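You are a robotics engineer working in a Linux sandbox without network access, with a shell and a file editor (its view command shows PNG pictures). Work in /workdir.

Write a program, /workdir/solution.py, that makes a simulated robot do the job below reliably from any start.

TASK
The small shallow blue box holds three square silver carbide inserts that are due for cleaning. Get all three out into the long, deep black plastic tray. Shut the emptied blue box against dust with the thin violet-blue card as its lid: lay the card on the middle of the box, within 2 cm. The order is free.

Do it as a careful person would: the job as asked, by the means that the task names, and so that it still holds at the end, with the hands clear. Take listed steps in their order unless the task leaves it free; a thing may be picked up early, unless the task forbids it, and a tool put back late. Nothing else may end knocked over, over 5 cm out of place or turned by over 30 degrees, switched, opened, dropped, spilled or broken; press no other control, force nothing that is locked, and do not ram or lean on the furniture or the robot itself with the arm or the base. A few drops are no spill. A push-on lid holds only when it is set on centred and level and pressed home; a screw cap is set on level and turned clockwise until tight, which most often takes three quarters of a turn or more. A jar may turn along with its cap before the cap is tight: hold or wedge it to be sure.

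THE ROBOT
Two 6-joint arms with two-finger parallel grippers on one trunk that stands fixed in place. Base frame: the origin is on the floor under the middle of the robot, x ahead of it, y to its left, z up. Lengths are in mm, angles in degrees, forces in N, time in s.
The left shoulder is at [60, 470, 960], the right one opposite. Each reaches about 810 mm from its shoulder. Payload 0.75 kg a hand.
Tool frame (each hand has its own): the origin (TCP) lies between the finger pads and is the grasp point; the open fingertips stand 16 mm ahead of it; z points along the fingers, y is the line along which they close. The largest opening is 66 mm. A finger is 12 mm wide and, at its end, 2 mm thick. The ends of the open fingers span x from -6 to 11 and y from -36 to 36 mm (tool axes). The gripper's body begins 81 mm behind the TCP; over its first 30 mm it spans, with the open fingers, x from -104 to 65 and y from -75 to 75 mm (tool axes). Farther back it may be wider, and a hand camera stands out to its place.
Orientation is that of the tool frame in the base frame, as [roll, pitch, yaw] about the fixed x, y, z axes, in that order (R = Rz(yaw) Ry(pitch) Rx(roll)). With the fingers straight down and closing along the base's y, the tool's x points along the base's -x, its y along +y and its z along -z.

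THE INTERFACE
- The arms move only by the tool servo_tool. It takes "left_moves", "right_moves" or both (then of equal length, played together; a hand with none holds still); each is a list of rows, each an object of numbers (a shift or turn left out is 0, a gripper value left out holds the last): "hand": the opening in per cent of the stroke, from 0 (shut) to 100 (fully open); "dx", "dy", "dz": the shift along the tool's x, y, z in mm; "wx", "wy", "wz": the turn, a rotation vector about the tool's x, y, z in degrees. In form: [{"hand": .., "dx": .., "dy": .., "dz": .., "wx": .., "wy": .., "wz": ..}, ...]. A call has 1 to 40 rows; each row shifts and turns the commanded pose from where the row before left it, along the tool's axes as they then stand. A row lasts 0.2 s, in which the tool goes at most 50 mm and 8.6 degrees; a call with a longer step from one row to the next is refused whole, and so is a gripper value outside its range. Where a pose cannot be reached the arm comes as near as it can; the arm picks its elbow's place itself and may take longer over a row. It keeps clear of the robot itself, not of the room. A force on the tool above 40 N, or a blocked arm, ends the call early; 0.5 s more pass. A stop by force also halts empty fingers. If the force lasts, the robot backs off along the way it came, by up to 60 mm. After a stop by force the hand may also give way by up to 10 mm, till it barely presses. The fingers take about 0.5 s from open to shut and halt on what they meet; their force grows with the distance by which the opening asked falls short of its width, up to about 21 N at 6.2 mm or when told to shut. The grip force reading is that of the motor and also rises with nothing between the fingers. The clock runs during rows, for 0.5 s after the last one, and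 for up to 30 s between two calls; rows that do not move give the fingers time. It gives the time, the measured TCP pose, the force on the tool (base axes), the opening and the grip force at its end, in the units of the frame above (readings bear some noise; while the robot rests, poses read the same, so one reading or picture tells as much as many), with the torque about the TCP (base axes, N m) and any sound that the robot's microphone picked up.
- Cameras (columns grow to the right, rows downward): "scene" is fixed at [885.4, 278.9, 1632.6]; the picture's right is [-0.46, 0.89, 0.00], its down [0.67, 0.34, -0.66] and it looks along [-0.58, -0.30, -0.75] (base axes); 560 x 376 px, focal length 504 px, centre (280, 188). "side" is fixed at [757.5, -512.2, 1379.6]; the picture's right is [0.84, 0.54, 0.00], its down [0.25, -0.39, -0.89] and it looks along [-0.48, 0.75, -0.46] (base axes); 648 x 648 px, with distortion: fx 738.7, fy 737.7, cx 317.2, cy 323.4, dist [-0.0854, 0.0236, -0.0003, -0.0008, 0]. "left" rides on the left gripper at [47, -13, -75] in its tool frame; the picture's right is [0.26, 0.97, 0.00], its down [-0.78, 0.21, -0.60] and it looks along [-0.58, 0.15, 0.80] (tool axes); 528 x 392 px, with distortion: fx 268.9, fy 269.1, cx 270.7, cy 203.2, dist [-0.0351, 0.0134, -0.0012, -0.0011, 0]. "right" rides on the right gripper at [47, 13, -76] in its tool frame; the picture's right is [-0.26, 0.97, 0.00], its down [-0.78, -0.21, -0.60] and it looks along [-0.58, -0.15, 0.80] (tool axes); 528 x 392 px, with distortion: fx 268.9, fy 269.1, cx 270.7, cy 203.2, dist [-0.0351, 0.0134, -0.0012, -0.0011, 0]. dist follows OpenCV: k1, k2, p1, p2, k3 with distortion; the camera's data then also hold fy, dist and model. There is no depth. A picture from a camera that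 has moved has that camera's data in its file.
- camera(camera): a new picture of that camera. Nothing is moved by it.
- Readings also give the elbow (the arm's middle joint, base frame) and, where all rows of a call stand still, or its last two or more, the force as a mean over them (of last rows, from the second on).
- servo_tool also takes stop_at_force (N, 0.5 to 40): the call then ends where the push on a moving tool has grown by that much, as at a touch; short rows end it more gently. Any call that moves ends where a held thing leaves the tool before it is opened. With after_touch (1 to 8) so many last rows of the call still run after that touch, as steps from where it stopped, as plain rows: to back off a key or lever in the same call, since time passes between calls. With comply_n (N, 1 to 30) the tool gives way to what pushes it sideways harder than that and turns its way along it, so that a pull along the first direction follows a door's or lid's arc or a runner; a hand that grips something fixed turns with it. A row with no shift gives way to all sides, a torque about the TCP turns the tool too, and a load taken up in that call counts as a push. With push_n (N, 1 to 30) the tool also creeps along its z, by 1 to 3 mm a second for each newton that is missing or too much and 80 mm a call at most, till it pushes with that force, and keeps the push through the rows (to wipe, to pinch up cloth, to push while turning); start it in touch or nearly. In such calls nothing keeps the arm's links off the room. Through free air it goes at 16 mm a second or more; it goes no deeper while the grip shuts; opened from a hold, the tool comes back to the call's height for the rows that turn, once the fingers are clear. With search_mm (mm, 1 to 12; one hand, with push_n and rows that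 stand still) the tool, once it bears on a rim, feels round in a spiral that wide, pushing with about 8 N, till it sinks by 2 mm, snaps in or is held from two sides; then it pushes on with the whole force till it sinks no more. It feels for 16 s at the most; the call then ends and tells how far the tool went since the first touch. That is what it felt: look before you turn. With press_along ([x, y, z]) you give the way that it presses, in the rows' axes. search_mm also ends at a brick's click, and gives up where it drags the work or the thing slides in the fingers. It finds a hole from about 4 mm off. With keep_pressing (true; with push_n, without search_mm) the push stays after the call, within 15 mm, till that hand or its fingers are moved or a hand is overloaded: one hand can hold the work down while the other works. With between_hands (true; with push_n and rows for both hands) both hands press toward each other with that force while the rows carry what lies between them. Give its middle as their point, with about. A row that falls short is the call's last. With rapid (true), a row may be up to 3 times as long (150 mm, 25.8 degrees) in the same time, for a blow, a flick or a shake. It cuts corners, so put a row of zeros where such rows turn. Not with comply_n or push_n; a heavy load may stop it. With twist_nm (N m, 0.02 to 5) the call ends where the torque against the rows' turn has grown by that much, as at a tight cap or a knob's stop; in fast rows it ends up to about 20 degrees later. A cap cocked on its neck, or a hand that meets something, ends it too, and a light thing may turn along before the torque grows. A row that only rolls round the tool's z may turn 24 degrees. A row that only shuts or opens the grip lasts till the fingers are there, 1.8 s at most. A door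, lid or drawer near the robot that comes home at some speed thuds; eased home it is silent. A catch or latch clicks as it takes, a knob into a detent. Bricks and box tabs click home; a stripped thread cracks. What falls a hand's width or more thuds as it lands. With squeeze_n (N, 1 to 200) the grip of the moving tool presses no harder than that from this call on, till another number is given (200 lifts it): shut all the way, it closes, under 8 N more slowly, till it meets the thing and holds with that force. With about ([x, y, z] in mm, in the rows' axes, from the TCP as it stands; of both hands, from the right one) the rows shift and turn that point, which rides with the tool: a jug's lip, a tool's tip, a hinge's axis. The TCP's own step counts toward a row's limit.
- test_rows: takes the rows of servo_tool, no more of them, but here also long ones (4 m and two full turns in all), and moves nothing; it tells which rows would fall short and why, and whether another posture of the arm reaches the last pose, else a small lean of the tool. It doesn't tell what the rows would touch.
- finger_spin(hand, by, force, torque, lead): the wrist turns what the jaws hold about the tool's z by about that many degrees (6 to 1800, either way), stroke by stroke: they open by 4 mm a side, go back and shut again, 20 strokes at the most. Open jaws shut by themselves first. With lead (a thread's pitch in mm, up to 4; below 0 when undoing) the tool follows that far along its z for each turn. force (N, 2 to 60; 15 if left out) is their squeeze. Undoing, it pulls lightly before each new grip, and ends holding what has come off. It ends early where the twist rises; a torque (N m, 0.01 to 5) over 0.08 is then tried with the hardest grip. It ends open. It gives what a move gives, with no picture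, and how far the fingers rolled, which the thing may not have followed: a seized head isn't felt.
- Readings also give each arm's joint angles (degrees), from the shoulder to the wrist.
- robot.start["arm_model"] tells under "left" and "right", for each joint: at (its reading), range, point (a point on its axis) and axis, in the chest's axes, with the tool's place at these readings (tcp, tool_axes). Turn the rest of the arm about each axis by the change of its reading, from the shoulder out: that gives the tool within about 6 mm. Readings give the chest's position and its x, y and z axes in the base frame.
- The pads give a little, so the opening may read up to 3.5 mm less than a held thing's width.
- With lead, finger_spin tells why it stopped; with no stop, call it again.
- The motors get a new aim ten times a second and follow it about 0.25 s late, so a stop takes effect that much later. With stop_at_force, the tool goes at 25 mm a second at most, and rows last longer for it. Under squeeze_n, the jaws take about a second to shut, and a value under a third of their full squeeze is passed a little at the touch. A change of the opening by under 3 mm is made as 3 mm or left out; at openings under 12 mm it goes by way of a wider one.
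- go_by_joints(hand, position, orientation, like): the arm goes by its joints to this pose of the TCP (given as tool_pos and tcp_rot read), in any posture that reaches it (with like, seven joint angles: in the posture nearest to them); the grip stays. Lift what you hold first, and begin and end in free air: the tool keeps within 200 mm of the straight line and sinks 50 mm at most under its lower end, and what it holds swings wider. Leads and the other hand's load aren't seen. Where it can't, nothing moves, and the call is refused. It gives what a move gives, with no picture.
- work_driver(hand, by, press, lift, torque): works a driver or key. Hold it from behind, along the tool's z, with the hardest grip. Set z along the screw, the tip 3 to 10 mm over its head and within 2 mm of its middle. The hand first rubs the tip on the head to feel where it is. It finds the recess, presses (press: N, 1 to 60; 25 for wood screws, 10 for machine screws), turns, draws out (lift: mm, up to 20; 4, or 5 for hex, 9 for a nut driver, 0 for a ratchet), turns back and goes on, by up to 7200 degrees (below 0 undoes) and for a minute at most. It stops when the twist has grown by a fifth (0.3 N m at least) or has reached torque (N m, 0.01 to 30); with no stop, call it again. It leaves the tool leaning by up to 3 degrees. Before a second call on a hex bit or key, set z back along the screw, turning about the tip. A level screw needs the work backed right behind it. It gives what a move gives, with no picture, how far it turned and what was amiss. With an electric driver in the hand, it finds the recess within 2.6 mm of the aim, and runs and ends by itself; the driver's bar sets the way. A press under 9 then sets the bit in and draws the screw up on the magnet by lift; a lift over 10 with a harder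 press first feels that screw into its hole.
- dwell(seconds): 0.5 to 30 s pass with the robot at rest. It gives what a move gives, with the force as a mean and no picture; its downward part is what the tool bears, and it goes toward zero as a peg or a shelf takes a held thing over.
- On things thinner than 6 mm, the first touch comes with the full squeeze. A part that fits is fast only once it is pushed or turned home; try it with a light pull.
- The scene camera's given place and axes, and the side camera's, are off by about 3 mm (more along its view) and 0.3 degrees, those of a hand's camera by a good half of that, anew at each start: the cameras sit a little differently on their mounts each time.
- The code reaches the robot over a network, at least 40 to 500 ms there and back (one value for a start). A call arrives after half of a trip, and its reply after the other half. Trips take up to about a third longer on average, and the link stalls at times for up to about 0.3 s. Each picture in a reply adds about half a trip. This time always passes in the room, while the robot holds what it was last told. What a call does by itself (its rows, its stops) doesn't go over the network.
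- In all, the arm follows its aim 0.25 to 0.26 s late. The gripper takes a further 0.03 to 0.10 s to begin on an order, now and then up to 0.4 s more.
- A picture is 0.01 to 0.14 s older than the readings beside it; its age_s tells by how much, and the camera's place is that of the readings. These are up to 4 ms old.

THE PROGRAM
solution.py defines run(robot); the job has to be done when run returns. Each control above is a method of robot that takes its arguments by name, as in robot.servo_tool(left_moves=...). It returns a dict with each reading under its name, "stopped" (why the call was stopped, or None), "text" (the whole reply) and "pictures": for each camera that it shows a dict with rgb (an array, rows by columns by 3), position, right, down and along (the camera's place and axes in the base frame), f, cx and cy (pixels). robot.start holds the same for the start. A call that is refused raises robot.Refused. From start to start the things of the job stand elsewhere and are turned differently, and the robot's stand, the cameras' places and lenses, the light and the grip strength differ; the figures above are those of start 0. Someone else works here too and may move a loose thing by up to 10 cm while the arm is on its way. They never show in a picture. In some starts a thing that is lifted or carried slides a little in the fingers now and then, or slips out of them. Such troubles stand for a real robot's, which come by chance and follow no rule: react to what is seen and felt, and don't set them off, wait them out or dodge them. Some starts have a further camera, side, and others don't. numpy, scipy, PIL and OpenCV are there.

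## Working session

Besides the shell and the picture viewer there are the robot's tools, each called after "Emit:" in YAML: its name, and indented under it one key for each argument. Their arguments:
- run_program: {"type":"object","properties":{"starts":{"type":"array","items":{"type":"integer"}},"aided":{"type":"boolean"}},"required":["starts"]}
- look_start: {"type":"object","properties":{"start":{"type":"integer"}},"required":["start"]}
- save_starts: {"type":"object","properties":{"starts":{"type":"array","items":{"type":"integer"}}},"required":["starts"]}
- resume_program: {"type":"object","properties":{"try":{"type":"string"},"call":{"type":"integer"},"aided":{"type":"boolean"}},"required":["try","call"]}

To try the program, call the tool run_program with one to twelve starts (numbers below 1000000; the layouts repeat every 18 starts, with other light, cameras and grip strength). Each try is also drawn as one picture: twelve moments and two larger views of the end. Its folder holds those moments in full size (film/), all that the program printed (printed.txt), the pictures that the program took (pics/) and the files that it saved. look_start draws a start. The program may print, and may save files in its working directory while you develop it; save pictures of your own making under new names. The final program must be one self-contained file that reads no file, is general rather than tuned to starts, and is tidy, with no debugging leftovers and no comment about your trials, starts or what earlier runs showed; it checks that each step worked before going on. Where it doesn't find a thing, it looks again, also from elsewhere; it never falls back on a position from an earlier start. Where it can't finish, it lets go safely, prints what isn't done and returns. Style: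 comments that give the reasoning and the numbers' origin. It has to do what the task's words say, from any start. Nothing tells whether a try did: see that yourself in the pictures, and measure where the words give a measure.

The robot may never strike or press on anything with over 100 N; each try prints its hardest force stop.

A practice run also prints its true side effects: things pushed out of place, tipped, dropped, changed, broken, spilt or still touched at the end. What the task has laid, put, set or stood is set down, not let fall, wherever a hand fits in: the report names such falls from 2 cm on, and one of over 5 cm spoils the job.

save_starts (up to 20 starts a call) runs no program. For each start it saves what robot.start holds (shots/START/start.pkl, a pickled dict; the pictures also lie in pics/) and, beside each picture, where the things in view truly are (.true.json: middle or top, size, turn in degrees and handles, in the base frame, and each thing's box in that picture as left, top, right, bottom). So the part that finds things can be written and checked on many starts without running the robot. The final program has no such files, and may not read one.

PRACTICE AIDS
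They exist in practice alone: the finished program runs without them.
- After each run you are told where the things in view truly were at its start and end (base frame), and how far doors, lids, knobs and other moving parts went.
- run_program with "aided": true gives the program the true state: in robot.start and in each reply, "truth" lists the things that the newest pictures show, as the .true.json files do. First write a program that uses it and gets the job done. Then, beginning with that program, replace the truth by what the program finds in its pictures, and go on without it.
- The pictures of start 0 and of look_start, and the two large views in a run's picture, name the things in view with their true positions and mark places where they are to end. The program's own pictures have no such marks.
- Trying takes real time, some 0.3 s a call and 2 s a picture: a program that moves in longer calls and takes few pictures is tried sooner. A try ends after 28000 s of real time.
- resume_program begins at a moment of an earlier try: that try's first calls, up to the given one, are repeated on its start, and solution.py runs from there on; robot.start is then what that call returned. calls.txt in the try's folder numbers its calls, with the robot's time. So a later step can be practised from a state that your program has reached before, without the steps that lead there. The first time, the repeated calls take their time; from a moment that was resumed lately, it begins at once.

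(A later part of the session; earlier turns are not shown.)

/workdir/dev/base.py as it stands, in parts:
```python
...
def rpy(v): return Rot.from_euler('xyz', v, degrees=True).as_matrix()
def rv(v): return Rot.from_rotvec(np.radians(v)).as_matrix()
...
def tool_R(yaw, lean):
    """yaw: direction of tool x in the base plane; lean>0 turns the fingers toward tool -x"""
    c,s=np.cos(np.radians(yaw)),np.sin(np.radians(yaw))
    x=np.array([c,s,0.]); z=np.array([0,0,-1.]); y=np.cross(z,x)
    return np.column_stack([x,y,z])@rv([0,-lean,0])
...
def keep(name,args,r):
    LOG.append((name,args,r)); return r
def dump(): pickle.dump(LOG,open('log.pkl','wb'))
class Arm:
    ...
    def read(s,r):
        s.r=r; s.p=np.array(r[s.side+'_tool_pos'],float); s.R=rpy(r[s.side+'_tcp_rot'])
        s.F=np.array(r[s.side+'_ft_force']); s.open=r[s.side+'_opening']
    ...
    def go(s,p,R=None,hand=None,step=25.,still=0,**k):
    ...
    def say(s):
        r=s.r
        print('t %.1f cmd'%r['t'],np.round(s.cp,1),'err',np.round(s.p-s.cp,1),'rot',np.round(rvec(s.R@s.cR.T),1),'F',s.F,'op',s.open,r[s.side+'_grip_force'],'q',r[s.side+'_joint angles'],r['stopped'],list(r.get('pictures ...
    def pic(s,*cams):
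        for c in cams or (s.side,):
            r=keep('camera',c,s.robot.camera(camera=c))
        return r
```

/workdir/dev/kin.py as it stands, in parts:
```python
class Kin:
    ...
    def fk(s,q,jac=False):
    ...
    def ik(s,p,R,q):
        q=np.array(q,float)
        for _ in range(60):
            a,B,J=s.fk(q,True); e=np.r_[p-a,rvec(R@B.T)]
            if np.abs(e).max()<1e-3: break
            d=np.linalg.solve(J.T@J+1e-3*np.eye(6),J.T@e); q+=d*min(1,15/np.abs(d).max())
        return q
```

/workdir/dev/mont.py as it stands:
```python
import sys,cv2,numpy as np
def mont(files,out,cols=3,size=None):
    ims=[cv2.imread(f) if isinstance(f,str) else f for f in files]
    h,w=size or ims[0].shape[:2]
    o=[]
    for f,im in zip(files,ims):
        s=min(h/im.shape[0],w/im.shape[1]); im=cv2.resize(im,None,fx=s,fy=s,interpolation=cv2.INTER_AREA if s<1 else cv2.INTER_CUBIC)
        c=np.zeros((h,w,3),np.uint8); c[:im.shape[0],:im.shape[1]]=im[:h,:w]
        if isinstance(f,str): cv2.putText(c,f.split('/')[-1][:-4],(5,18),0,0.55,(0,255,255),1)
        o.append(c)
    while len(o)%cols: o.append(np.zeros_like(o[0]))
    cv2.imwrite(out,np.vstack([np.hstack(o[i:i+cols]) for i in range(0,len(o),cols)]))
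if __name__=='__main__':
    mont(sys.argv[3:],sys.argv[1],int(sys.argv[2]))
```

View /workdir/pics/a.png

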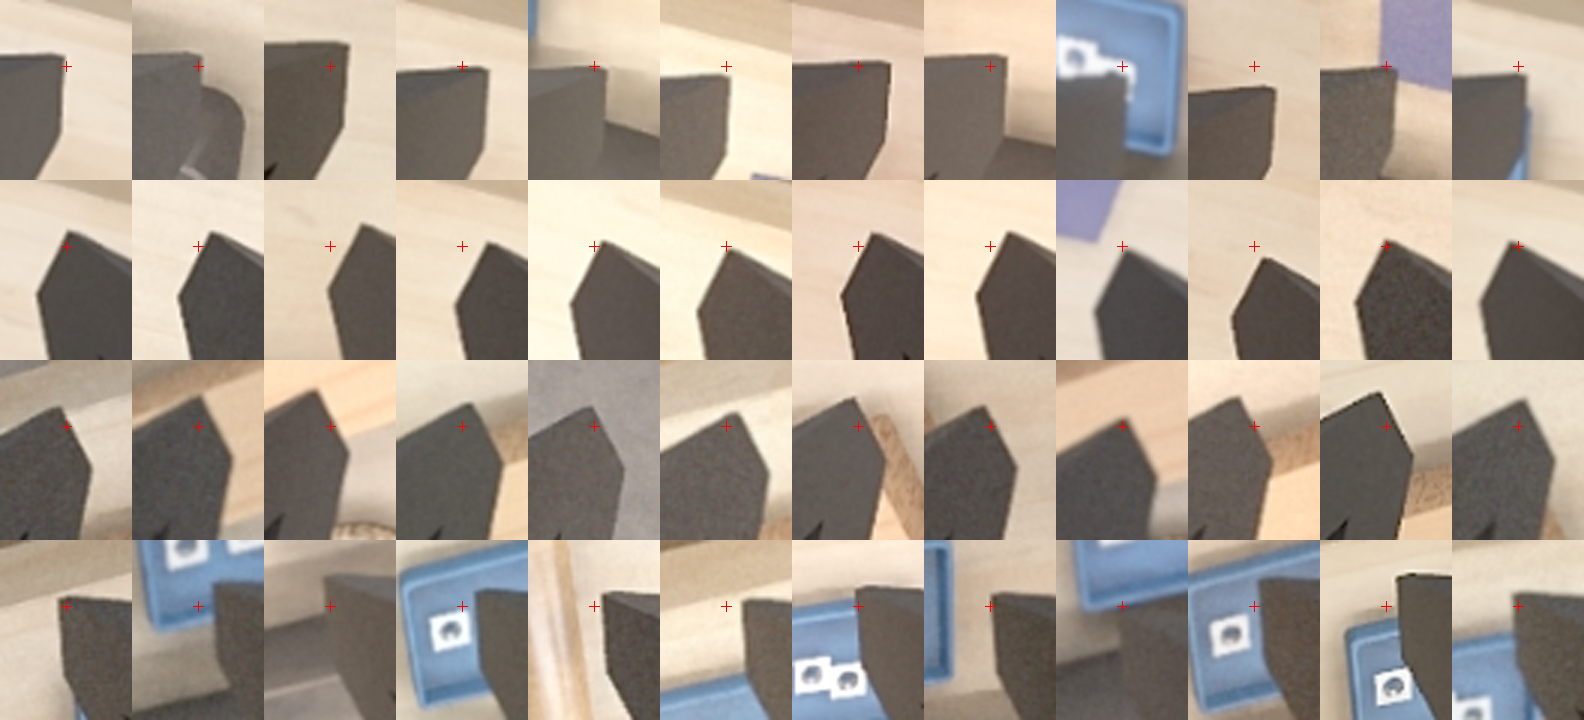

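```bash
cd /workdir; cat > dev/t3.py <<'E'
import sys; sys.path.insert(0,'dev')
from base import *
import json
np.set_printoptions(suppress=True,linewidth=200,precision=2)
def proj(p,P):
    C=np.column_stack([p['right'],p['down'],p['along']]); K=np.array([[p['f'],0,p['cx']],[0,p.get('fy',p['f']),p['cy']],[0,0,1]])
    return cv2.projectPoints((np.array(P,float)-p['position'])@C,np.zeros(3),np.zeros(3),K,np.array(p.get('dist',np.zeros(5)),float))[0][:,0]
for s in range(18):
    d=pickle.load(open(f'shots/{s}/start.pkl','rb')); T={t['name']:t for t in json.load(open(f'shots/{s}/pics/000_scene.true.json'))['things']}
    for cam in ('scene','side'):
        p=d['pictures'][cam]; im=cv2.blur(p['rgb'],(3,3)); hsv=cv2.cvtColor(im,cv2.COLOR_RGB2HSV_FULL).astype(float); hsv[...,0]*=360/256
        b=np.array(T['insert tray']['centre']); c=np.array(T['diamond hone card']['centre']); t=np.array(T['green wet grinder trough']['centre'])
        out=[]
        for P in (b+[-16,0,-3],c+[-10,10,2],t+[0,0,35],b+[-20,-90,-8]):
            u,v=np.round(proj(p,[P])[0]).astype(int)
            out.append(str(hsv[v,u].astype(int)) if 0<=u<im.shape[1] and 0<=v<im.shape[0] else '-')
        print(s,cam,p['rgb'].shape[:2],' '.join(out),end=' | ' if cam=='scene' else '\n')
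E
python3 dev/t3.py
```

```text
0 scene (376, 560) [215 123 133] [241  76 137] [29 43 72] [ 36  58 210] | 0 side (648, 648) [215 121 129] [19 71 43] [25 65 67] [ 28  71 227]
1 scene (376, 560) [215 123 139] [244  74 142] [32 44 76] [ 36  55 224] | 1 side (648, 648) [215 129 142] [246  83 132] [19 45 34] [ 32  60 218]
2 scene (376, 560) [215 107 148] [253  66 128] [22 53 53] [ 30  65 223] | 2 side (648, 648) [212 124 144] [243  81 126] [19 31 50] [ 39  55 203]
3 scene (376, 560) [212 113 135] [254  54 150] [26 65 43] [ 36  63 233] | 3 side (648, 648) [215 107 136] [257  67 129] [22 68 41] [ 32  74 233]
4 scene (376, 560) [213 111 168] [251  70 160] [22 54 75] [ 40  52 254] | 4 side (648, 648) [213 117 181] [248  78 166] [25 49 99] [ 50  38 254]
5 scene (376, 560) [213 112 157] [257  68 157] [28 66 81] [ 37  55 252] | 5 side (648, 648) [213 108 151] [260  71 137] [23 73 35] [ 33  62 238]
6 scene (376, 560) [215 127 129] [246  82 128] [23 38 34] [ 35  57 210] | 6 side (648, 648) [216  94 149] [22 68 71] [18 65 39] [ 29  71 252]
7 scene (376, 560) [216 100 123] [261  69 122] [28 76 94] [ 32  75 225] | 7 side (648, 648) [215 112 132] [258  75 133] [22 85 33] [ 30  75 228]
8 scene (376, 560) [216 129 150] [244  87 141] [22 43 94] [ 30  50 230] | 8 side (648, 648) [215 120 160] [246  78 150] [19 25 62] [ 33  52 234]
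9 scene (376, 560) [215  97 134] [251  62 131] [32 61 92] [ 36  61 214] | 9 side (648, 648) [213 112 153] [258  66 146] [26 80 35] [ 39  69 255]
10 scene (376, 560) [215 114 141] [248  68 136] [36 61 42] [ 35  56 233] | 10 side (648, 648) [216 102 147] [258  72 138] [25 67 65] [ 29  76 255]
11 scene (376, 560) [215 121 145] [251  68 150] [26 57 89] [ 33  62 240] | 11 side (648, 648) [213 115 151] [247  82 137] [29 63 73] [ 33  66 236]
12 scene (376, 560) [215 135 153] [236  89 144] [25 21 84] [ 37  37 218] | 12 side (648, 648) [216 114 147] [254  73 133] [22 43 47] [ 28  72 244]
13 scene (376, 560) [217 103 139] [258  68 139] [23 67 95] [ 32  72 254] | 13 side (648, 648) [215 113 151] [258  75 142] [22 68 49] [ 32  63 252]
14 scene (376, 560) [212 127 114] [257  68 138] [23 61 63] [ 29  77 246] | 14 side (648, 648) [212 114 119] [260  63 121] [23 98 26] [ 32  82 219]
15 scene (376, 560) [215 120 151] [23 54 47] [29 49 62] [ 32  59 241] | 15 side (648, 648) [216 128 129] [241  86 133] [ 9 31 50] [ 30  52 216]
16 scene (376, 560) [215 112 139] [251  73 136] [18 58 44] [ 30  71 233] | 16 side (648, 648) [213  99 147] [248  62 132] [22 52 39] [ 33  63 223]
17 scene (376, 560) [213 133 152] [239  84 152] [32 32 87] [ 35  46 226] | 17 side (648, 648) [215 130 133] [243  79 148] [25 39 46] [ 33  58 239]
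```

```bash
cd /workdir; cat > dev/exp2.py <<'E'
def run(robot):
    keep('start',None,robot.start)
    try:
        L=Arm(robot,'left'); R=Arm(robot,'right')
        L.go([480,330,1050],tool_R(180,0))
        L.go([480,330,1000],tool_R(-90,-28)); L.go([440,330,930],still=3)
        for h in (100,70,45,30,15,0):
            L.go(L.cp,hand=h,still=3); L.pic()
        L.go([440,330,1050],tool_R(180,0),hand=100)
        L.go([300,330,1100],tool_R(180,0),hand=100)
        R.go([300,-100,1100],tool_R(100,-10))
        R.go([425,-100,1000],tool_R(90,-28))
        R.go([425,-90,930],still=3)
        for h in (100,70,45,30,15,0):
            R.go(R.cp,hand=h,still=3); R.pic()
        R.go([425,-90,1030])
        R.go([425,-110,1020],tool_R(90+32.4,0),hand=60,still=4); R.pic('side')
        R.go([425,-110,1020],tool_R(32.4,0),hand=60,still=4); R.pic('side')
    finally:
        dump()
E
cat dev/base.py dev/exp2.py > solution.py
```

```text
(no output)
```

Emit:
run_program:
  starts: [0]

```text
start 0: the program ran to its end; ended at 54 s after 37 calls; force stops 0; side effects: none; picture: runs/003_start0/film.png
truly, at the start (base frame, mm): carbide insert middle [440.0, 6.0, 885.0], turned -90.0 degrees; green wet grinder trough middle [560.0, 30.0, 914.0], turned 0.0 degrees; carbide insert middle [445.0, 45.0, 885.0], turned -90.0 degrees; carbide insert middle [440.0, 30.0, 885.0], turned -90.0 degrees; diamond hone card middle [528.0, 228.0, 882.0], turned -90.0 degrees; insert tray middle [440.0, 30.0, 888.0], turned -90.0 degrees; beech blank middle [474.0, -230.0, 900.0], turned -85.0 degrees; wax tin lid middle [604.0, -250.0, 916.0], turned -90.0 degrees; wax tin middle [604.0, -250.0, 899.0], turned -90.0 degrees
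truly, at the end (base frame, mm): carbide insert middle [440.0, 6.0, 885.0], turned -90.0 degrees; green wet grinder trough middle [560.0, 30.0, 914.0], turned 0.0 degrees; carbide insert middle [445.0, 45.0, 885.0], turned -90.0 degrees; carbide insert middle [440.0, 30.0, 885.0], turned -90.0 degrees; diamond hone card middle [528.0, 228.0, 882.0], turned -90.0 degrees; insert tray middle [440.0, 30.0, 888.0], turned -90.0 degrees; beech blank middle [474.0, -230.0, 900.0], turned -85.0 degrees; wax tin lid middle [604.0, -250.0, 916.0], turned -90.0 degrees; wax tin middle [604.0, -250.0, 899.0], turned -90.0 degrees; sanding block middle [684.0, -150.0, 895.0], turned -5.0 degrees; walnut panel middle [709.0, 10.0, 889.0], turned -90.0 degrees; beeswax puck middle [714.0, -270.0, 891.0], turned -90.0 degrees; polishing block middle [684.0, 140.0, 896.0], turned -5.0 degrees; wooden mallet middle [594.0, -410.0, 910.0], turned 2.0 degrees; helical cutterhead middle [679.0, 480.0, 923.0], turned -90.0 degrees
0.1 q [6.9, 12.2, 0.0, 106.0, 32.2, 63.3, 82.1] None []
t 18.2 cmd [440. 330. 930.] err [-1.1 -1.1 -7.2] rot [-0.2  1.3  0.1] F [10.5  0.2 -3.1] op 10.1 0.1 q [6.9, 12.2, 0.0, 106.1, 31.9, 63.3, 82.2] None []
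t 20.2 cmd [440. 330. 930.] err [-1.1 -1.7 -6.7] rot [-0.4  1.2  0. ] F [ 7.3 -1.7 -3.3] op 0.0 16.7 q [6.9, 12.1, 0.0, 106.1, 32.1, 63.3, 82.1] None []
t 24.4 cmd [ 440.  330. 1050.] err [  1.    0.7 -13.2] rot [-0.1  1.9  0.5] F [ 2.  -0.5 -8. ] op 65.8 0.0 q [19.7, 10.3, 0.0, 81.3, 0.7, 90.2, 20.2] None []
t 26.3 cmd [ 300.  330. 1100.] err [ 4.8 -1.2 -3.3] rot [-0.4  0.3  0.1] F [13.  -5.   7.4] op 65.8 0.0 q [29.6, -14.2, 0.0, 98.3, 0.5, 96.0, 29.7] None []
t 29.8 cmd [ 300. -100. 1100.] err [ 0.5  2.6 -8. ] rot [-1.1  0.9  0.6] F [11.8 17.3  7.9] op 66.1 0.1 q [53.9, 13.6, 0.0, 66.6, 7.3, 94.3, 134.3] None []
t 31.9 cmd [ 425. -100. 1000.] err [-0.5 -0.7  7.3] rot [ 0.3 -0.4 -0. ] F [1.4 0.6 5.6] op 66.1 0.1 q [37.1, 19.8, 0.0, 77.6, 24.2, 66.2, 120.2] None []
t 33.8 cmd [425. -90. 930.] err [3.1 0.5 7.2] rot [ 0.5 -0.4 -0.2] F [1.7 0.7 5.7] op 66.1 0.0 q [37.9, 24.8, 0.0, 83.6, 26.7, 55.9, 115.9] None []
t 35.3 cmd [425. -90. 930.] err [2.9 0.4 6.9] rot [ 0.4 -0.4 -0.2] F [ 1.8 -0.5  4.7] op 66.1 0.1 q [37.9, 24.8, 0.0, 83.7, 26.7, 55.8, 115.9] None []
t 37.3 cmd [425. -90. 930.] err [1.7 0.4 5.4] rot [ 0.5 -0.1 -0.1] F [1.8 0.7 3.5] op 45.8 0.0 q [37.9, 24.8, 0.0, 83.9, 27.0, 55.8, 115.6] None []
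t 39.3 cmd [425. -90. 930.] err [1.7 0.4 4.3] rot [ 0.4 -0.2  0. ] F [5.  2.7 5.7] op 30.1 0.0 q [37.9, 24.9, 0.0, 84.0, 27.0, 55.7, 115.5] None []
t 41.3 cmd [425. -90. 930.] err [0.9 0.4 3.9] rot [0.4 0.1 0. ] F [-4.2 -3.   0.4] op 19.9 0.1 q [37.9, 24.9, 0.0, 84.0, 27.1, 55.9, 115.5] None []
t 43.3 cmd [425. -90. 930.] err [ 1.1 -0.1  3.4] rot [ 0.2 -0.1  0.1] F [-1.2 -2.3  2.2] op 10.1 0.1 q [37.9, 25.0, 0.0, 84.0, 26.8, 55.8, 115.5] None []
t 45.3 cmd [425. -90. 930.] err [1.  0.3 3.2] rot [0.3 0.  0.2] F [0.7 0.  2.8] op 0.0 16.6 q [37.9, 25.0, 0.0, 84.0, 27.0, 55.8, 115.3] None []
t 47.1 cmd [ 425.  -90. 1030.] err [  0.9   0.  -17.6] rot [-0.8  1.7  0.2] F [ 0.5  0.4 -7.8] op 0.0 16.2 q [37.9, 22.8, 0.0, 71.7, 23.6, 70.8, 123.1] None []
t 50.2 cmd [ 425. -110. 1020.] err [-0.5 -1.5  3.3] rot [ 0.4  0.3 -0.3] F [-17.  -17.2  -9.5] op 39.9 0.0 q [44.3, 33.2, 0.0, 48.2, 0.6, 98.5, 102.3] None []
t 54.1 cmd [ 425. -110. 1020.] err [ 0.3 -1.4  0.5] rot [ 0.4  0.1 16.9] F [4.4 4.9 3.9] op 39.9 0.0 q [44.3, 33.3, 0.0, 48.7, 0.4, 97.9, 175.0] None []
```

```bash
cd /workdir; p=runs/003_start0/pics; ls $p/*.png | tr '\n' ' '; python3 - <<'E'
import sys; sys.path.insert(0,'dev')
from mont import *
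import glob
f=sorted(glob.glob('runs/003_start0/pics/*left.png'))[1:]+sorted(glob.glob('runs/003_start0/pics/*right.png'))[1:]
ims=[(255*(cv2.imread(x)/255.)**0.6).astype(np.uint8) for x in f]
mont([ims[i] for i in (0,2,4,6,8,10)],'pics/a.png',3)
f=sorted(glob.glob('runs/003_start0/pics/*side.png'))[1:]
mont([(255*(cv2.imread(x)/255.)**0.7).astype(np.uint8) for x in f],'pics/b.png',2)
E
```

```text
runs/003_start0/pics/000_left.png runs/003_start0/pics/000_right.png runs/003_start0/pics/000_scene.png runs/003_start0/pics/000_side.png runs/003_start0/pics/006_left.png runs/003_start0/pics/009_left.png runs/003_start0/pics/011_left.png runs/003_start0/pics/013_left.png runs/003_start0/pics/016_left.png runs/003_start0/pics/018_left.png runs/003_start0/pics/028_right.png runs/003_start0/pics/030_right.png runs/003_start0/pics/032_right.png runs/003_start0/pics/035_right.png runs/003_start0/pics/037_right.png runs/003_start0/pics/039_right.png runs/003_start0/pics/043_side.png runs/003_start0/pics/046_side.png 
```

View /workdir/pics/a.png

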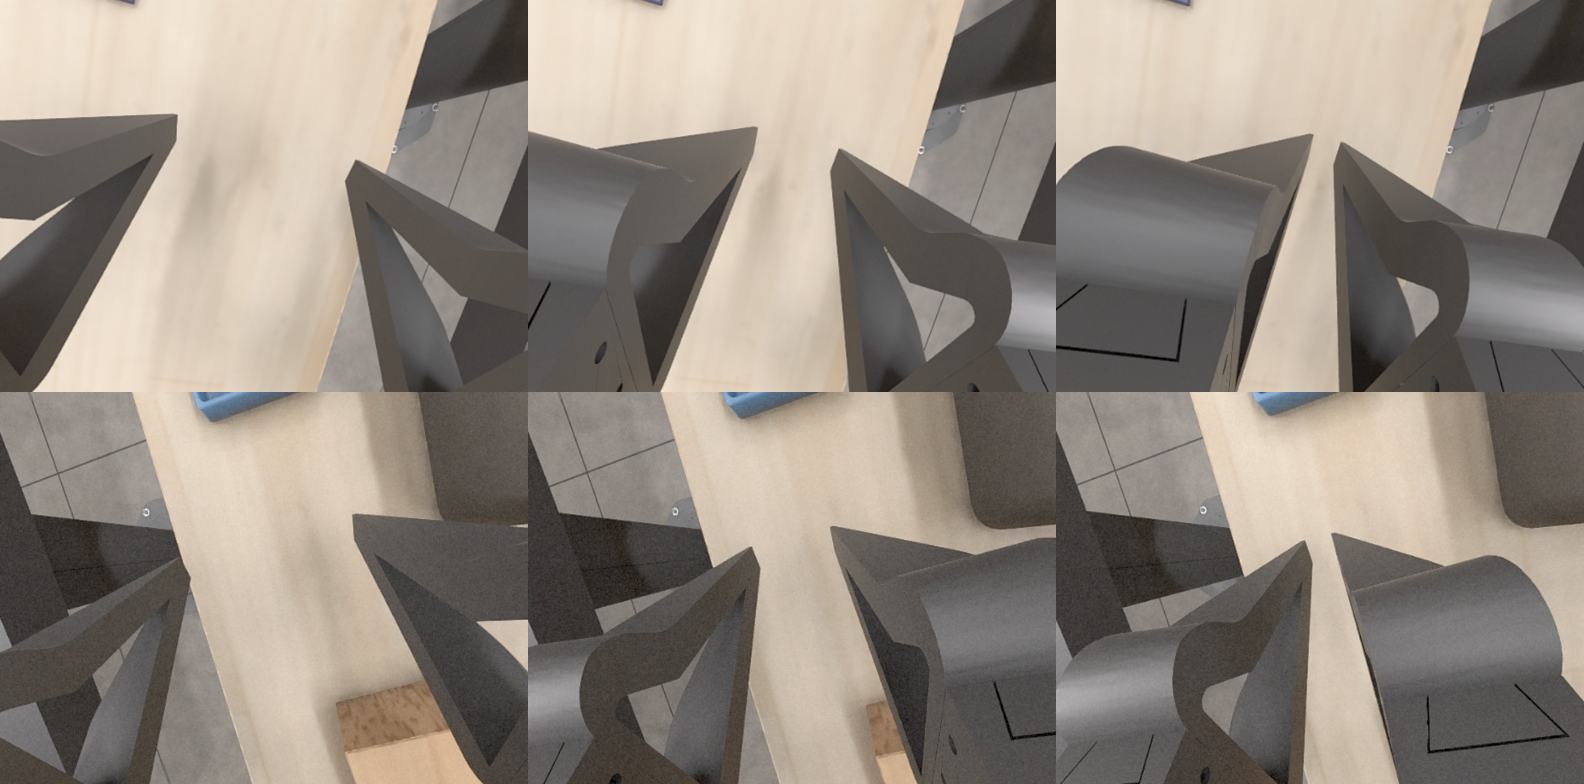

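View /workdir/pics/b.png

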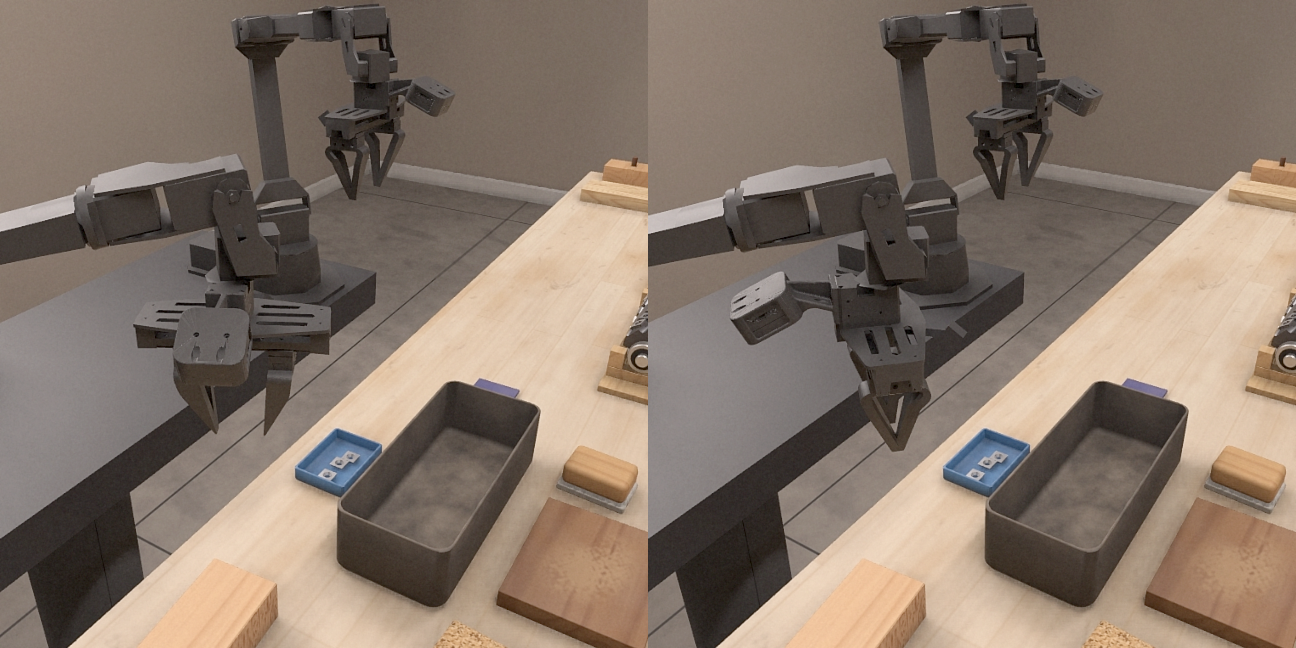

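```bash
cd /workdir; cat > dev/t4.py <<'E'
import sys; sys.path.insert(0,'dev')
from base import *
from scipy.optimize import least_squares
from scipy.ndimage import map_coordinates
np.set_printoptions(suppress=True,linewidth=200,precision=2)
log=pickle.load(open('runs/003_start0/log.pkl','rb'))
pics=[]
for n,a,r in log:
    if n in('servo','start'): last=r
    if n=='camera' and a in('left','right'):
        p=r['pictures'][a]; R=rpy(last[a+'_tcp_rot']); t=np.array(last[a+'_tool_pos']); C=np.column_stack([p['right'],p['down'],p['along']])
        pics.append(dict(side=a,op=last[a+'_opening'],o=R.T@(p['position']-t),C=R.T@C,g=cv2.GaussianBlur(p['rgb'].mean(2).astype(np.float32),(0,0),0.7),rgb=p['rgb']))
K=np.array([[p['f'],0,p['cx']],[0,p['fy'],p['cy']],[0,0,1]]); D=p['dist']
cam={}
for s in('left','right'):
    cam[s]=(np.mean([q['o'] for q in pics if q['side']==s],0),Rot.from_matrix([q['C'] for q in pics if q['side']==s]).mean().as_matrix()); print(cam[s])
def proj(P,o,C): return cv2.projectPoints((P-o)@C,np.zeros(3),np.zeros(3),K,D)[0][:,0]
def ray(px,C): return C@np.r_[cv2.undistortPoints(np.array([[px]],float),K,D)[0,0],1]
o,C=cam['left']
def online(pls):
    A=[];b=[]
    for (a,c,op,sg) in pls:
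        n=np.cross(ray(a,C),ray(c,C)); n/=np.linalg.norm(n); oo=o.copy()
        n=n*[1,sg,1]; oo=oo*[1,sg,1]-[0,op/2,0]
        A.append(n); b.append(n@oo)
    A=np.array(A);b=np.array(b)
    for z in (16,0,-20,-40): print('  z',z,np.linalg.lstsq(A[:,:2],b-A[:,2]*z,rcond=None)[0])
print('L3');online([((175,140),(40,380),66,-1),((346,181),(386,390),66,1),((226,152),(128,390),29.9,-1),((303,172),(322,390),29.9,1)])
print('L2');online([((177,114),(0,121),66,-1),((356,160),(528,234),66,1),((229,127),(70,149),29.9,-1),((311,149),(470,238),29.9,1)])
def model(x,op,sg):
    # tip edge, inner -x edge, outer +x edge
    A=np.array([x[0],x[8],16]);B=np.array([x[1],x[8],16]); B2=np.array([x[2],x[9],-14]); A1=np.array([x[3],x[4],16]); A2=np.array([x[5],x[6],-14])
    segs=[(A,B,np.linspace(.15,.85,8)),(B,B2,np.linspace(.08,1,12)),(A2,A1,np.linspace(0,.92,12))]
    P=np.vstack([a+(b-a)*t[:,None] for a,b,t in segs]); T=np.vstack([np.tile((b-a)/np.linalg.norm(b-a),(len(t),1)) for a,b,t in segs])
    return (P+[0,op/2,0])*[1,sg,1],T*[1,sg,1]
x=np.r_[9.6,0.4,-12,9.6,0.7,16,11,0,0,0, np.zeros(12)]
def camx(x,s):
    k=10 if s=='left' else 16
    return cam[s][0]+x[k:k+3],rv(x[k+3:k+6])@cam[s][1]
for reach in (14,10,6,3,3,2):
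    obs=[]
    for q in pics:
        if q['op']<15: continue
        for sg in(-1,1):
            P,T=model(x,q['op'],sg); o,C=camx(x,q['side']); u=proj(P,o,C); t=proj(P+.1*T,o,C)-u; t/=np.linalg.norm(t,axis=1)[:,None]
            n=np.c_[t[:,1],-t[:,0]]*-sg
            s=np.arange(-reach,reach+.01,.25); pts=u[:,None]+n[:,None]*s[None,:,None]
            f=lambda d:map_coordinates(q['g'],[(pts+d*n[:,None])[...,1],(pts+d*n[:,None])[...,0]],order=1)
            g=f(.75)-f(-.75); k=g.argmax(1); good=(g.max(1)>35)
            w=np.clip(g-0.6*g.max(1)[:,None],0,None)*(np.abs(s[None]-s[k][:,None])<2); off=(w*s).sum(1)/np.maximum(w.sum(1),1e-6)
            obs.append((q,sg,u+n*off[:,None],n,good))
    def res(x):
        out=[]
        for q,sg,e,n,good in obs:
            P,T=model(x,q['op'],sg); out.append(((proj(P,*camx(x,q['side']))-e)*n).sum(1)[good])
        return np.r_[np.concatenate(out),x[10:13]/10,x[16:19]/10,x[13:16]*2,x[19:22]*2,x[7]]
    r=least_squares(res,x,loss='soft_l1',f_scale=0.3); x=r.x; print(reach,len(r.fun),np.median(np.abs(r.fun)),np.std(r.fun),x)
E
python3 dev/t4.py
```

```text
(array([ 46.14, -12.16, -75.5 ]), array([[ 0.26, -0.78, -0.58],
       [ 0.97,  0.2 ,  0.15],
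       [-0.  , -0.6 ,  0.8 ]]))
(array([ 46.57,  11.79, -75.3 ]), array([[-0.26, -0.78, -0.58],
       [ 0.97, -0.21, -0.15],
       [-0.  , -0.6 ,  0.8 ]]))
L3
  z 16 [-9.    3.68]
  z 0 [-15.32   5.59]
  z -20 [-23.21   7.97]
  z -40 [-31.1   10.35]
L2
  z 16 [6.8  7.07]
  z 0 [11.72  9.44]
  z -20 [17.87 12.4 ]
  z -40 [24.03 15.36]
14 467 0.15609614592231413 1.063972490306815 [  9.61  -2.64 -12.64   7.83   1.93  14.22  13.91  -0.    -0.02   2.81  -0.65   1.51   0.56  -0.35  -0.12  -0.12   0.65   2.12  -1.61  -0.09   0.18   0.02]
10 483 0.12500416597801978 0.6647714737683545 [  7.09  -2.1  -12.84   7.8    2.06  13.79  15.13  -0.     0.     2.99  -0.81   1.8    0.28  -0.18  -0.03  -0.13   0.81   2.43  -1.37   0.1    0.03   0.03]
6 478 0.12569714677681576 0.3214868854708598 [  5.83  -2.05 -12.86   7.83   2.04  13.76  15.25  -0.    -0.01   3.    -0.85   1.78   0.3   -0.19  -0.01  -0.14   0.85   2.4   -1.29   0.09   0.     0.02]
3 478 0.12283927434019228 0.19828658339711083 [  7.38  -2.03 -12.87   7.81   2.07  13.78  15.21  -0.    -0.02   3.    -0.84   1.79   0.32  -0.18  -0.01  -0.13   0.84   2.36  -1.27   0.07   0.     0.01]
3 478 0.1276995122368162 0.20083201119125604 [  9.36  -2.04 -12.85   7.81   2.07  13.79  15.19  -0.    -0.01   2.99  -0.84   1.8    0.29  -0.18  -0.01  -0.13   0.84   2.36  -1.3    0.07   0.01   0.  ]
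2 477 0.13203871628204128 0.20122958613881378 [ 13.87  -2.06 -12.81   7.81   2.05  13.78  15.19   0.    -0.     2.98  -0.84   1.82   0.26  -0.17  -0.01  -0.12   0.84   2.33  -1.34   0.07   0.02  -0.01]
```

```bash
cd /workdir; cat > dev/exp3.py <<'E'
def run(robot):
    keep('start',None,robot.start)
    try:
        L=Arm(robot,'left'); K=Kin(robot.start,'left')
        L.go([340,100,1050],tool_R(180,0))
        L.go([340,30,1000],tool_R(-90,-5)); L.go([340,30,975],still=3)
        for i in range(4): L.go(L.cp,still=3)
        for i in range(3):
            r=keep('dwell',None,robot.dwell(seconds=2)); L.read(r); L.say()
        for h in (40,60,40): L.go(L.cp,hand=h,still=3)
        q=K.ik(L.cp,L.cR,np.array(L.r['left_joint angles'])[K.J])
        st=np.array([.1,.25,.2,.2,.2,.2])
        for sg,n in ((-1,12),(1,20),(-1,20),(1,12)):
            for i in range(n):
                q=q+sg*st; p,R=K.fk(q); L.go(p,R,still=1)
    finally:
        dump()
E
cat dev/base.py dev/kin.py dev/exp3.py > solution.py
```

```text
(no output)
```

Emit:
run_program:
  starts: [1]
  aided: true

```text
start 1: the program ran to its end; ended at 94 s after 77 calls; force stops 0; side effects: none; picture: runs/004_start1/film.png
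truly, at the start (base frame, mm): carbide insert middle [340.0, 6.0, 885.0], turned -90.0 degrees; green wet grinder trough middle [460.0, 30.0, 914.0], turned 0.0 degrees; carbide insert middle [345.0, 45.0, 885.0], turned -90.0 degrees; carbide insert middle [340.0, 30.0, 885.0], turned -90.0 degrees; diamond hone card middle [415.0, 254.0, 882.0], turned -90.0 degrees; insert tray middle [340.0, 30.0, 888.0], turned -90.0 degrees; beech blank middle [374.0, -230.0, 900.0], turned -85.0 degrees; wax tin lid middle [504.0, -250.0, 916.0], turned -90.0 degrees; wax tin middle [504.0, -250.0, 899.0], turned -90.0 degrees; polishing block middle [584.0, 140.0, 896.0], turned -5.0 degrees; sanding block middle [584.0, -150.0, 895.0], turned -5.0 degrees; walnut panel middle [609.0, 10.0, 889.0], turned -90.0 degrees; worn carbide insert middle [579.0, 470.0, 954.0], turned -108.0 degrees; star wrench middle [690.0, 260.0, 889.0], turned -90.0 degrees; helical cutterhead middle [579.0, 480.0, 923.0], turned -90.0 degrees
truly, at the end (base frame, mm): carbide insert middle [340.0, 6.0, 885.0], turned -90.0 degrees; green wet grinder trough middle [460.0, 30.0, 914.0], turned 0.0 degrees; carbide insert middle [345.0, 45.0, 885.0], turned -90.0 degrees; carbide insert middle [340.0, 30.0, 885.0], turned -90.0 degrees; diamond hone card middle [415.0, 254.0, 882.0], turned -90.0 degrees; insert tray middle [340.0, 30.0, 888.0], turned -90.0 degrees; beech blank middle [374.0, -230.0, 900.0], turned -85.0 degrees; polishing block middle [584.0, 140.0, 896.0], turned -5.0 degrees; walnut panel middle [609.0, 10.0, 889.0], turned -90.0 degrees; sanding block middle [584.0, -150.0, 895.0], turned -5.0 degrees; wax tin lid middle [504.0, -250.0, 916.0], turned -90.0 degrees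; wax tin middle [504.0, -250.0, 899.0], turned -90.0 degrees; star wrench middle [690.0, 260.0, 889.0], turned -90.0 degrees; beeswax puck middle [614.0, -270.0, 891.0], turned -90.0 degrees
 28.7 1006.5] err [ -0.9  -1.6 -17.2] rot [ 1.7  1.2 -0.1] F [ 11.7 -19.2   2.8] op 25.8 0.1 q [55.7, 31.1, 0.0, 58.8, 1.0, 82.2, 144.4] None []
t 79.1 cmd [ 360.4   28.7 1010.1] err [ -1.5  -0.8 -19. ] rot [ 2.   1.5 -0.1] F [  5.1 -10.4  -2.1] op 25.8 0.1 q [55.6, 30.9, 0.0, 58.8, 0.8, 82.2, 144.3] None []
t 80.1 cmd [ 362.3   28.7 1013.7] err [ -1.   -1.3 -17.5] rot [1.6 1.3 0.1] F [  9.8 -14.7   2. ] op 25.8 0.1 q [55.5, 30.4, 0.0, 58.7, 0.7, 81.6, 144.2] None []
t 81.2 cmd [ 364.3   28.7 1017.4] err [ -1.3  -1.8 -18.7] rot [1.8 1.4 0.2] F [-0.5 -1.  -8.2] op 25.8 0.0 q [55.5, 30.4, 0.0, 58.3, 0.5, 81.6, 144.2] None []
t 82.2 cmd [ 362.3   28.7 1013.7] err [ -0.   -1.1 -14.3] rot [1.5 1.  0.1] F [-1.4  0.9 -5.8] op 25.8 0.1 q [55.5, 30.3, 0.0, 58.3, 0.5, 81.9, 144.2] None []
t 83.3 cmd [ 360.4   28.7 1010.1] err [  1.4  -1.4 -10.5] rot [1.  0.6 0. ] F [ 5.9 -7.5  0. ] op 25.8 0.1 q [55.5, 30.3, 0.0, 58.3, 0.7, 81.9, 144.2] None []
t 84.3 cmd [ 358.4   28.7 1006.5] err [  1.1  -0.3 -11.3] rot [ 0.9  0.7 -0.1] F [ 10.9 -17.3   5.3] op 25.8 0.1 q [55.5, 30.3, 0.0, 59.0, 1.1, 81.9, 144.2] None []
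t 85.4 cmd [ 356.4   28.7 1002.9] err [ 1.8 -0.3 -8.8] rot [ 0.7  0.2 -0.2] F [ 6.8 -9.5  2.3] op 25.8 0.0 q [55.6, 30.3, 0.0, 59.2, 1.0, 81.8, 144.4] None []
t 86.5 cmd [354.4  28.8 999.3] err [ 1.8  0.1 -5.2] rot [0.5 0.1 0.2] F [ 6.3 -8.7  2.2] op 25.8 0.1 q [55.7, 30.3, 0.0, 59.3, 1.2, 82.2, 144.9] None []
t 87.5 cmd [352.4  28.9 995.8] err [ 2.3  0.1 -3.4] rot [ 0.1 -0.1  0.1] F [ 7.  -8.8  4.5] op 25.8 0.1 q [55.7, 30.3, 0.0, 59.5, 1.6, 82.2, 145.0] None []
t 88.6 cmd [350.4  29.  992.2] err [ 1.6  0.3 -2.1] rot [ 0.1 -0.2  0.1] F [ 1.7 -1.2  0.6] op 25.8 0.0 q [55.9, 30.3, 0.0, 59.9, 1.5, 82.3, 145.2] None []
t 89.6 cmd [348.3  29.2 988.7] err [2.  0.2 1.2] rot [-0.1 -0.4 -0. ] F [ 3.  -2.8  3.2] op 25.8 0.0 q [56.0, 30.3, 0.0, 60.0, 1.8, 82.6, 145.3] None []
t 90.7 cmd [346.3  29.3 985.3] err [ 1.6 -0.   2.7] rot [-0.5 -0.5 -0.1] F [1.6 0.5 3. ] op 25.8 0.0 q [56.1, 30.3, 0.0, 60.3, 2.1, 82.6, 145.4] None []
t 91.7 cmd [344.2  29.5 981.8] err [0.6 0.8 3.9] rot [-0.2 -0.3 -0.2] F [-7.9 12.  -3. ] op 25.8 0.1 q [56.2, 30.5, 0.0, 60.3, 2.3, 83.4, 145.5] None []
t 92.8 cmd [342.1  29.7 978.4] err [1.9 0.2 4.5] rot [-0.5 -0.3  0.1] F [-5.8  9.2 -1.4] op 25.8 0.1 q [56.2, 30.8, 0.0, 60.3, 2.5, 83.5, 146.0] None []
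t 93.8 cmd [340.  30. 975.] err [2.3 0.3 5.8] rot [-0.5 -0.7 -0. ] F [ 1.6 -1.9  4.5] op 25.8 0.0 q [56.3, 30.9, 0.0, 60.4, 2.5, 83.6, 146.1] None []
```

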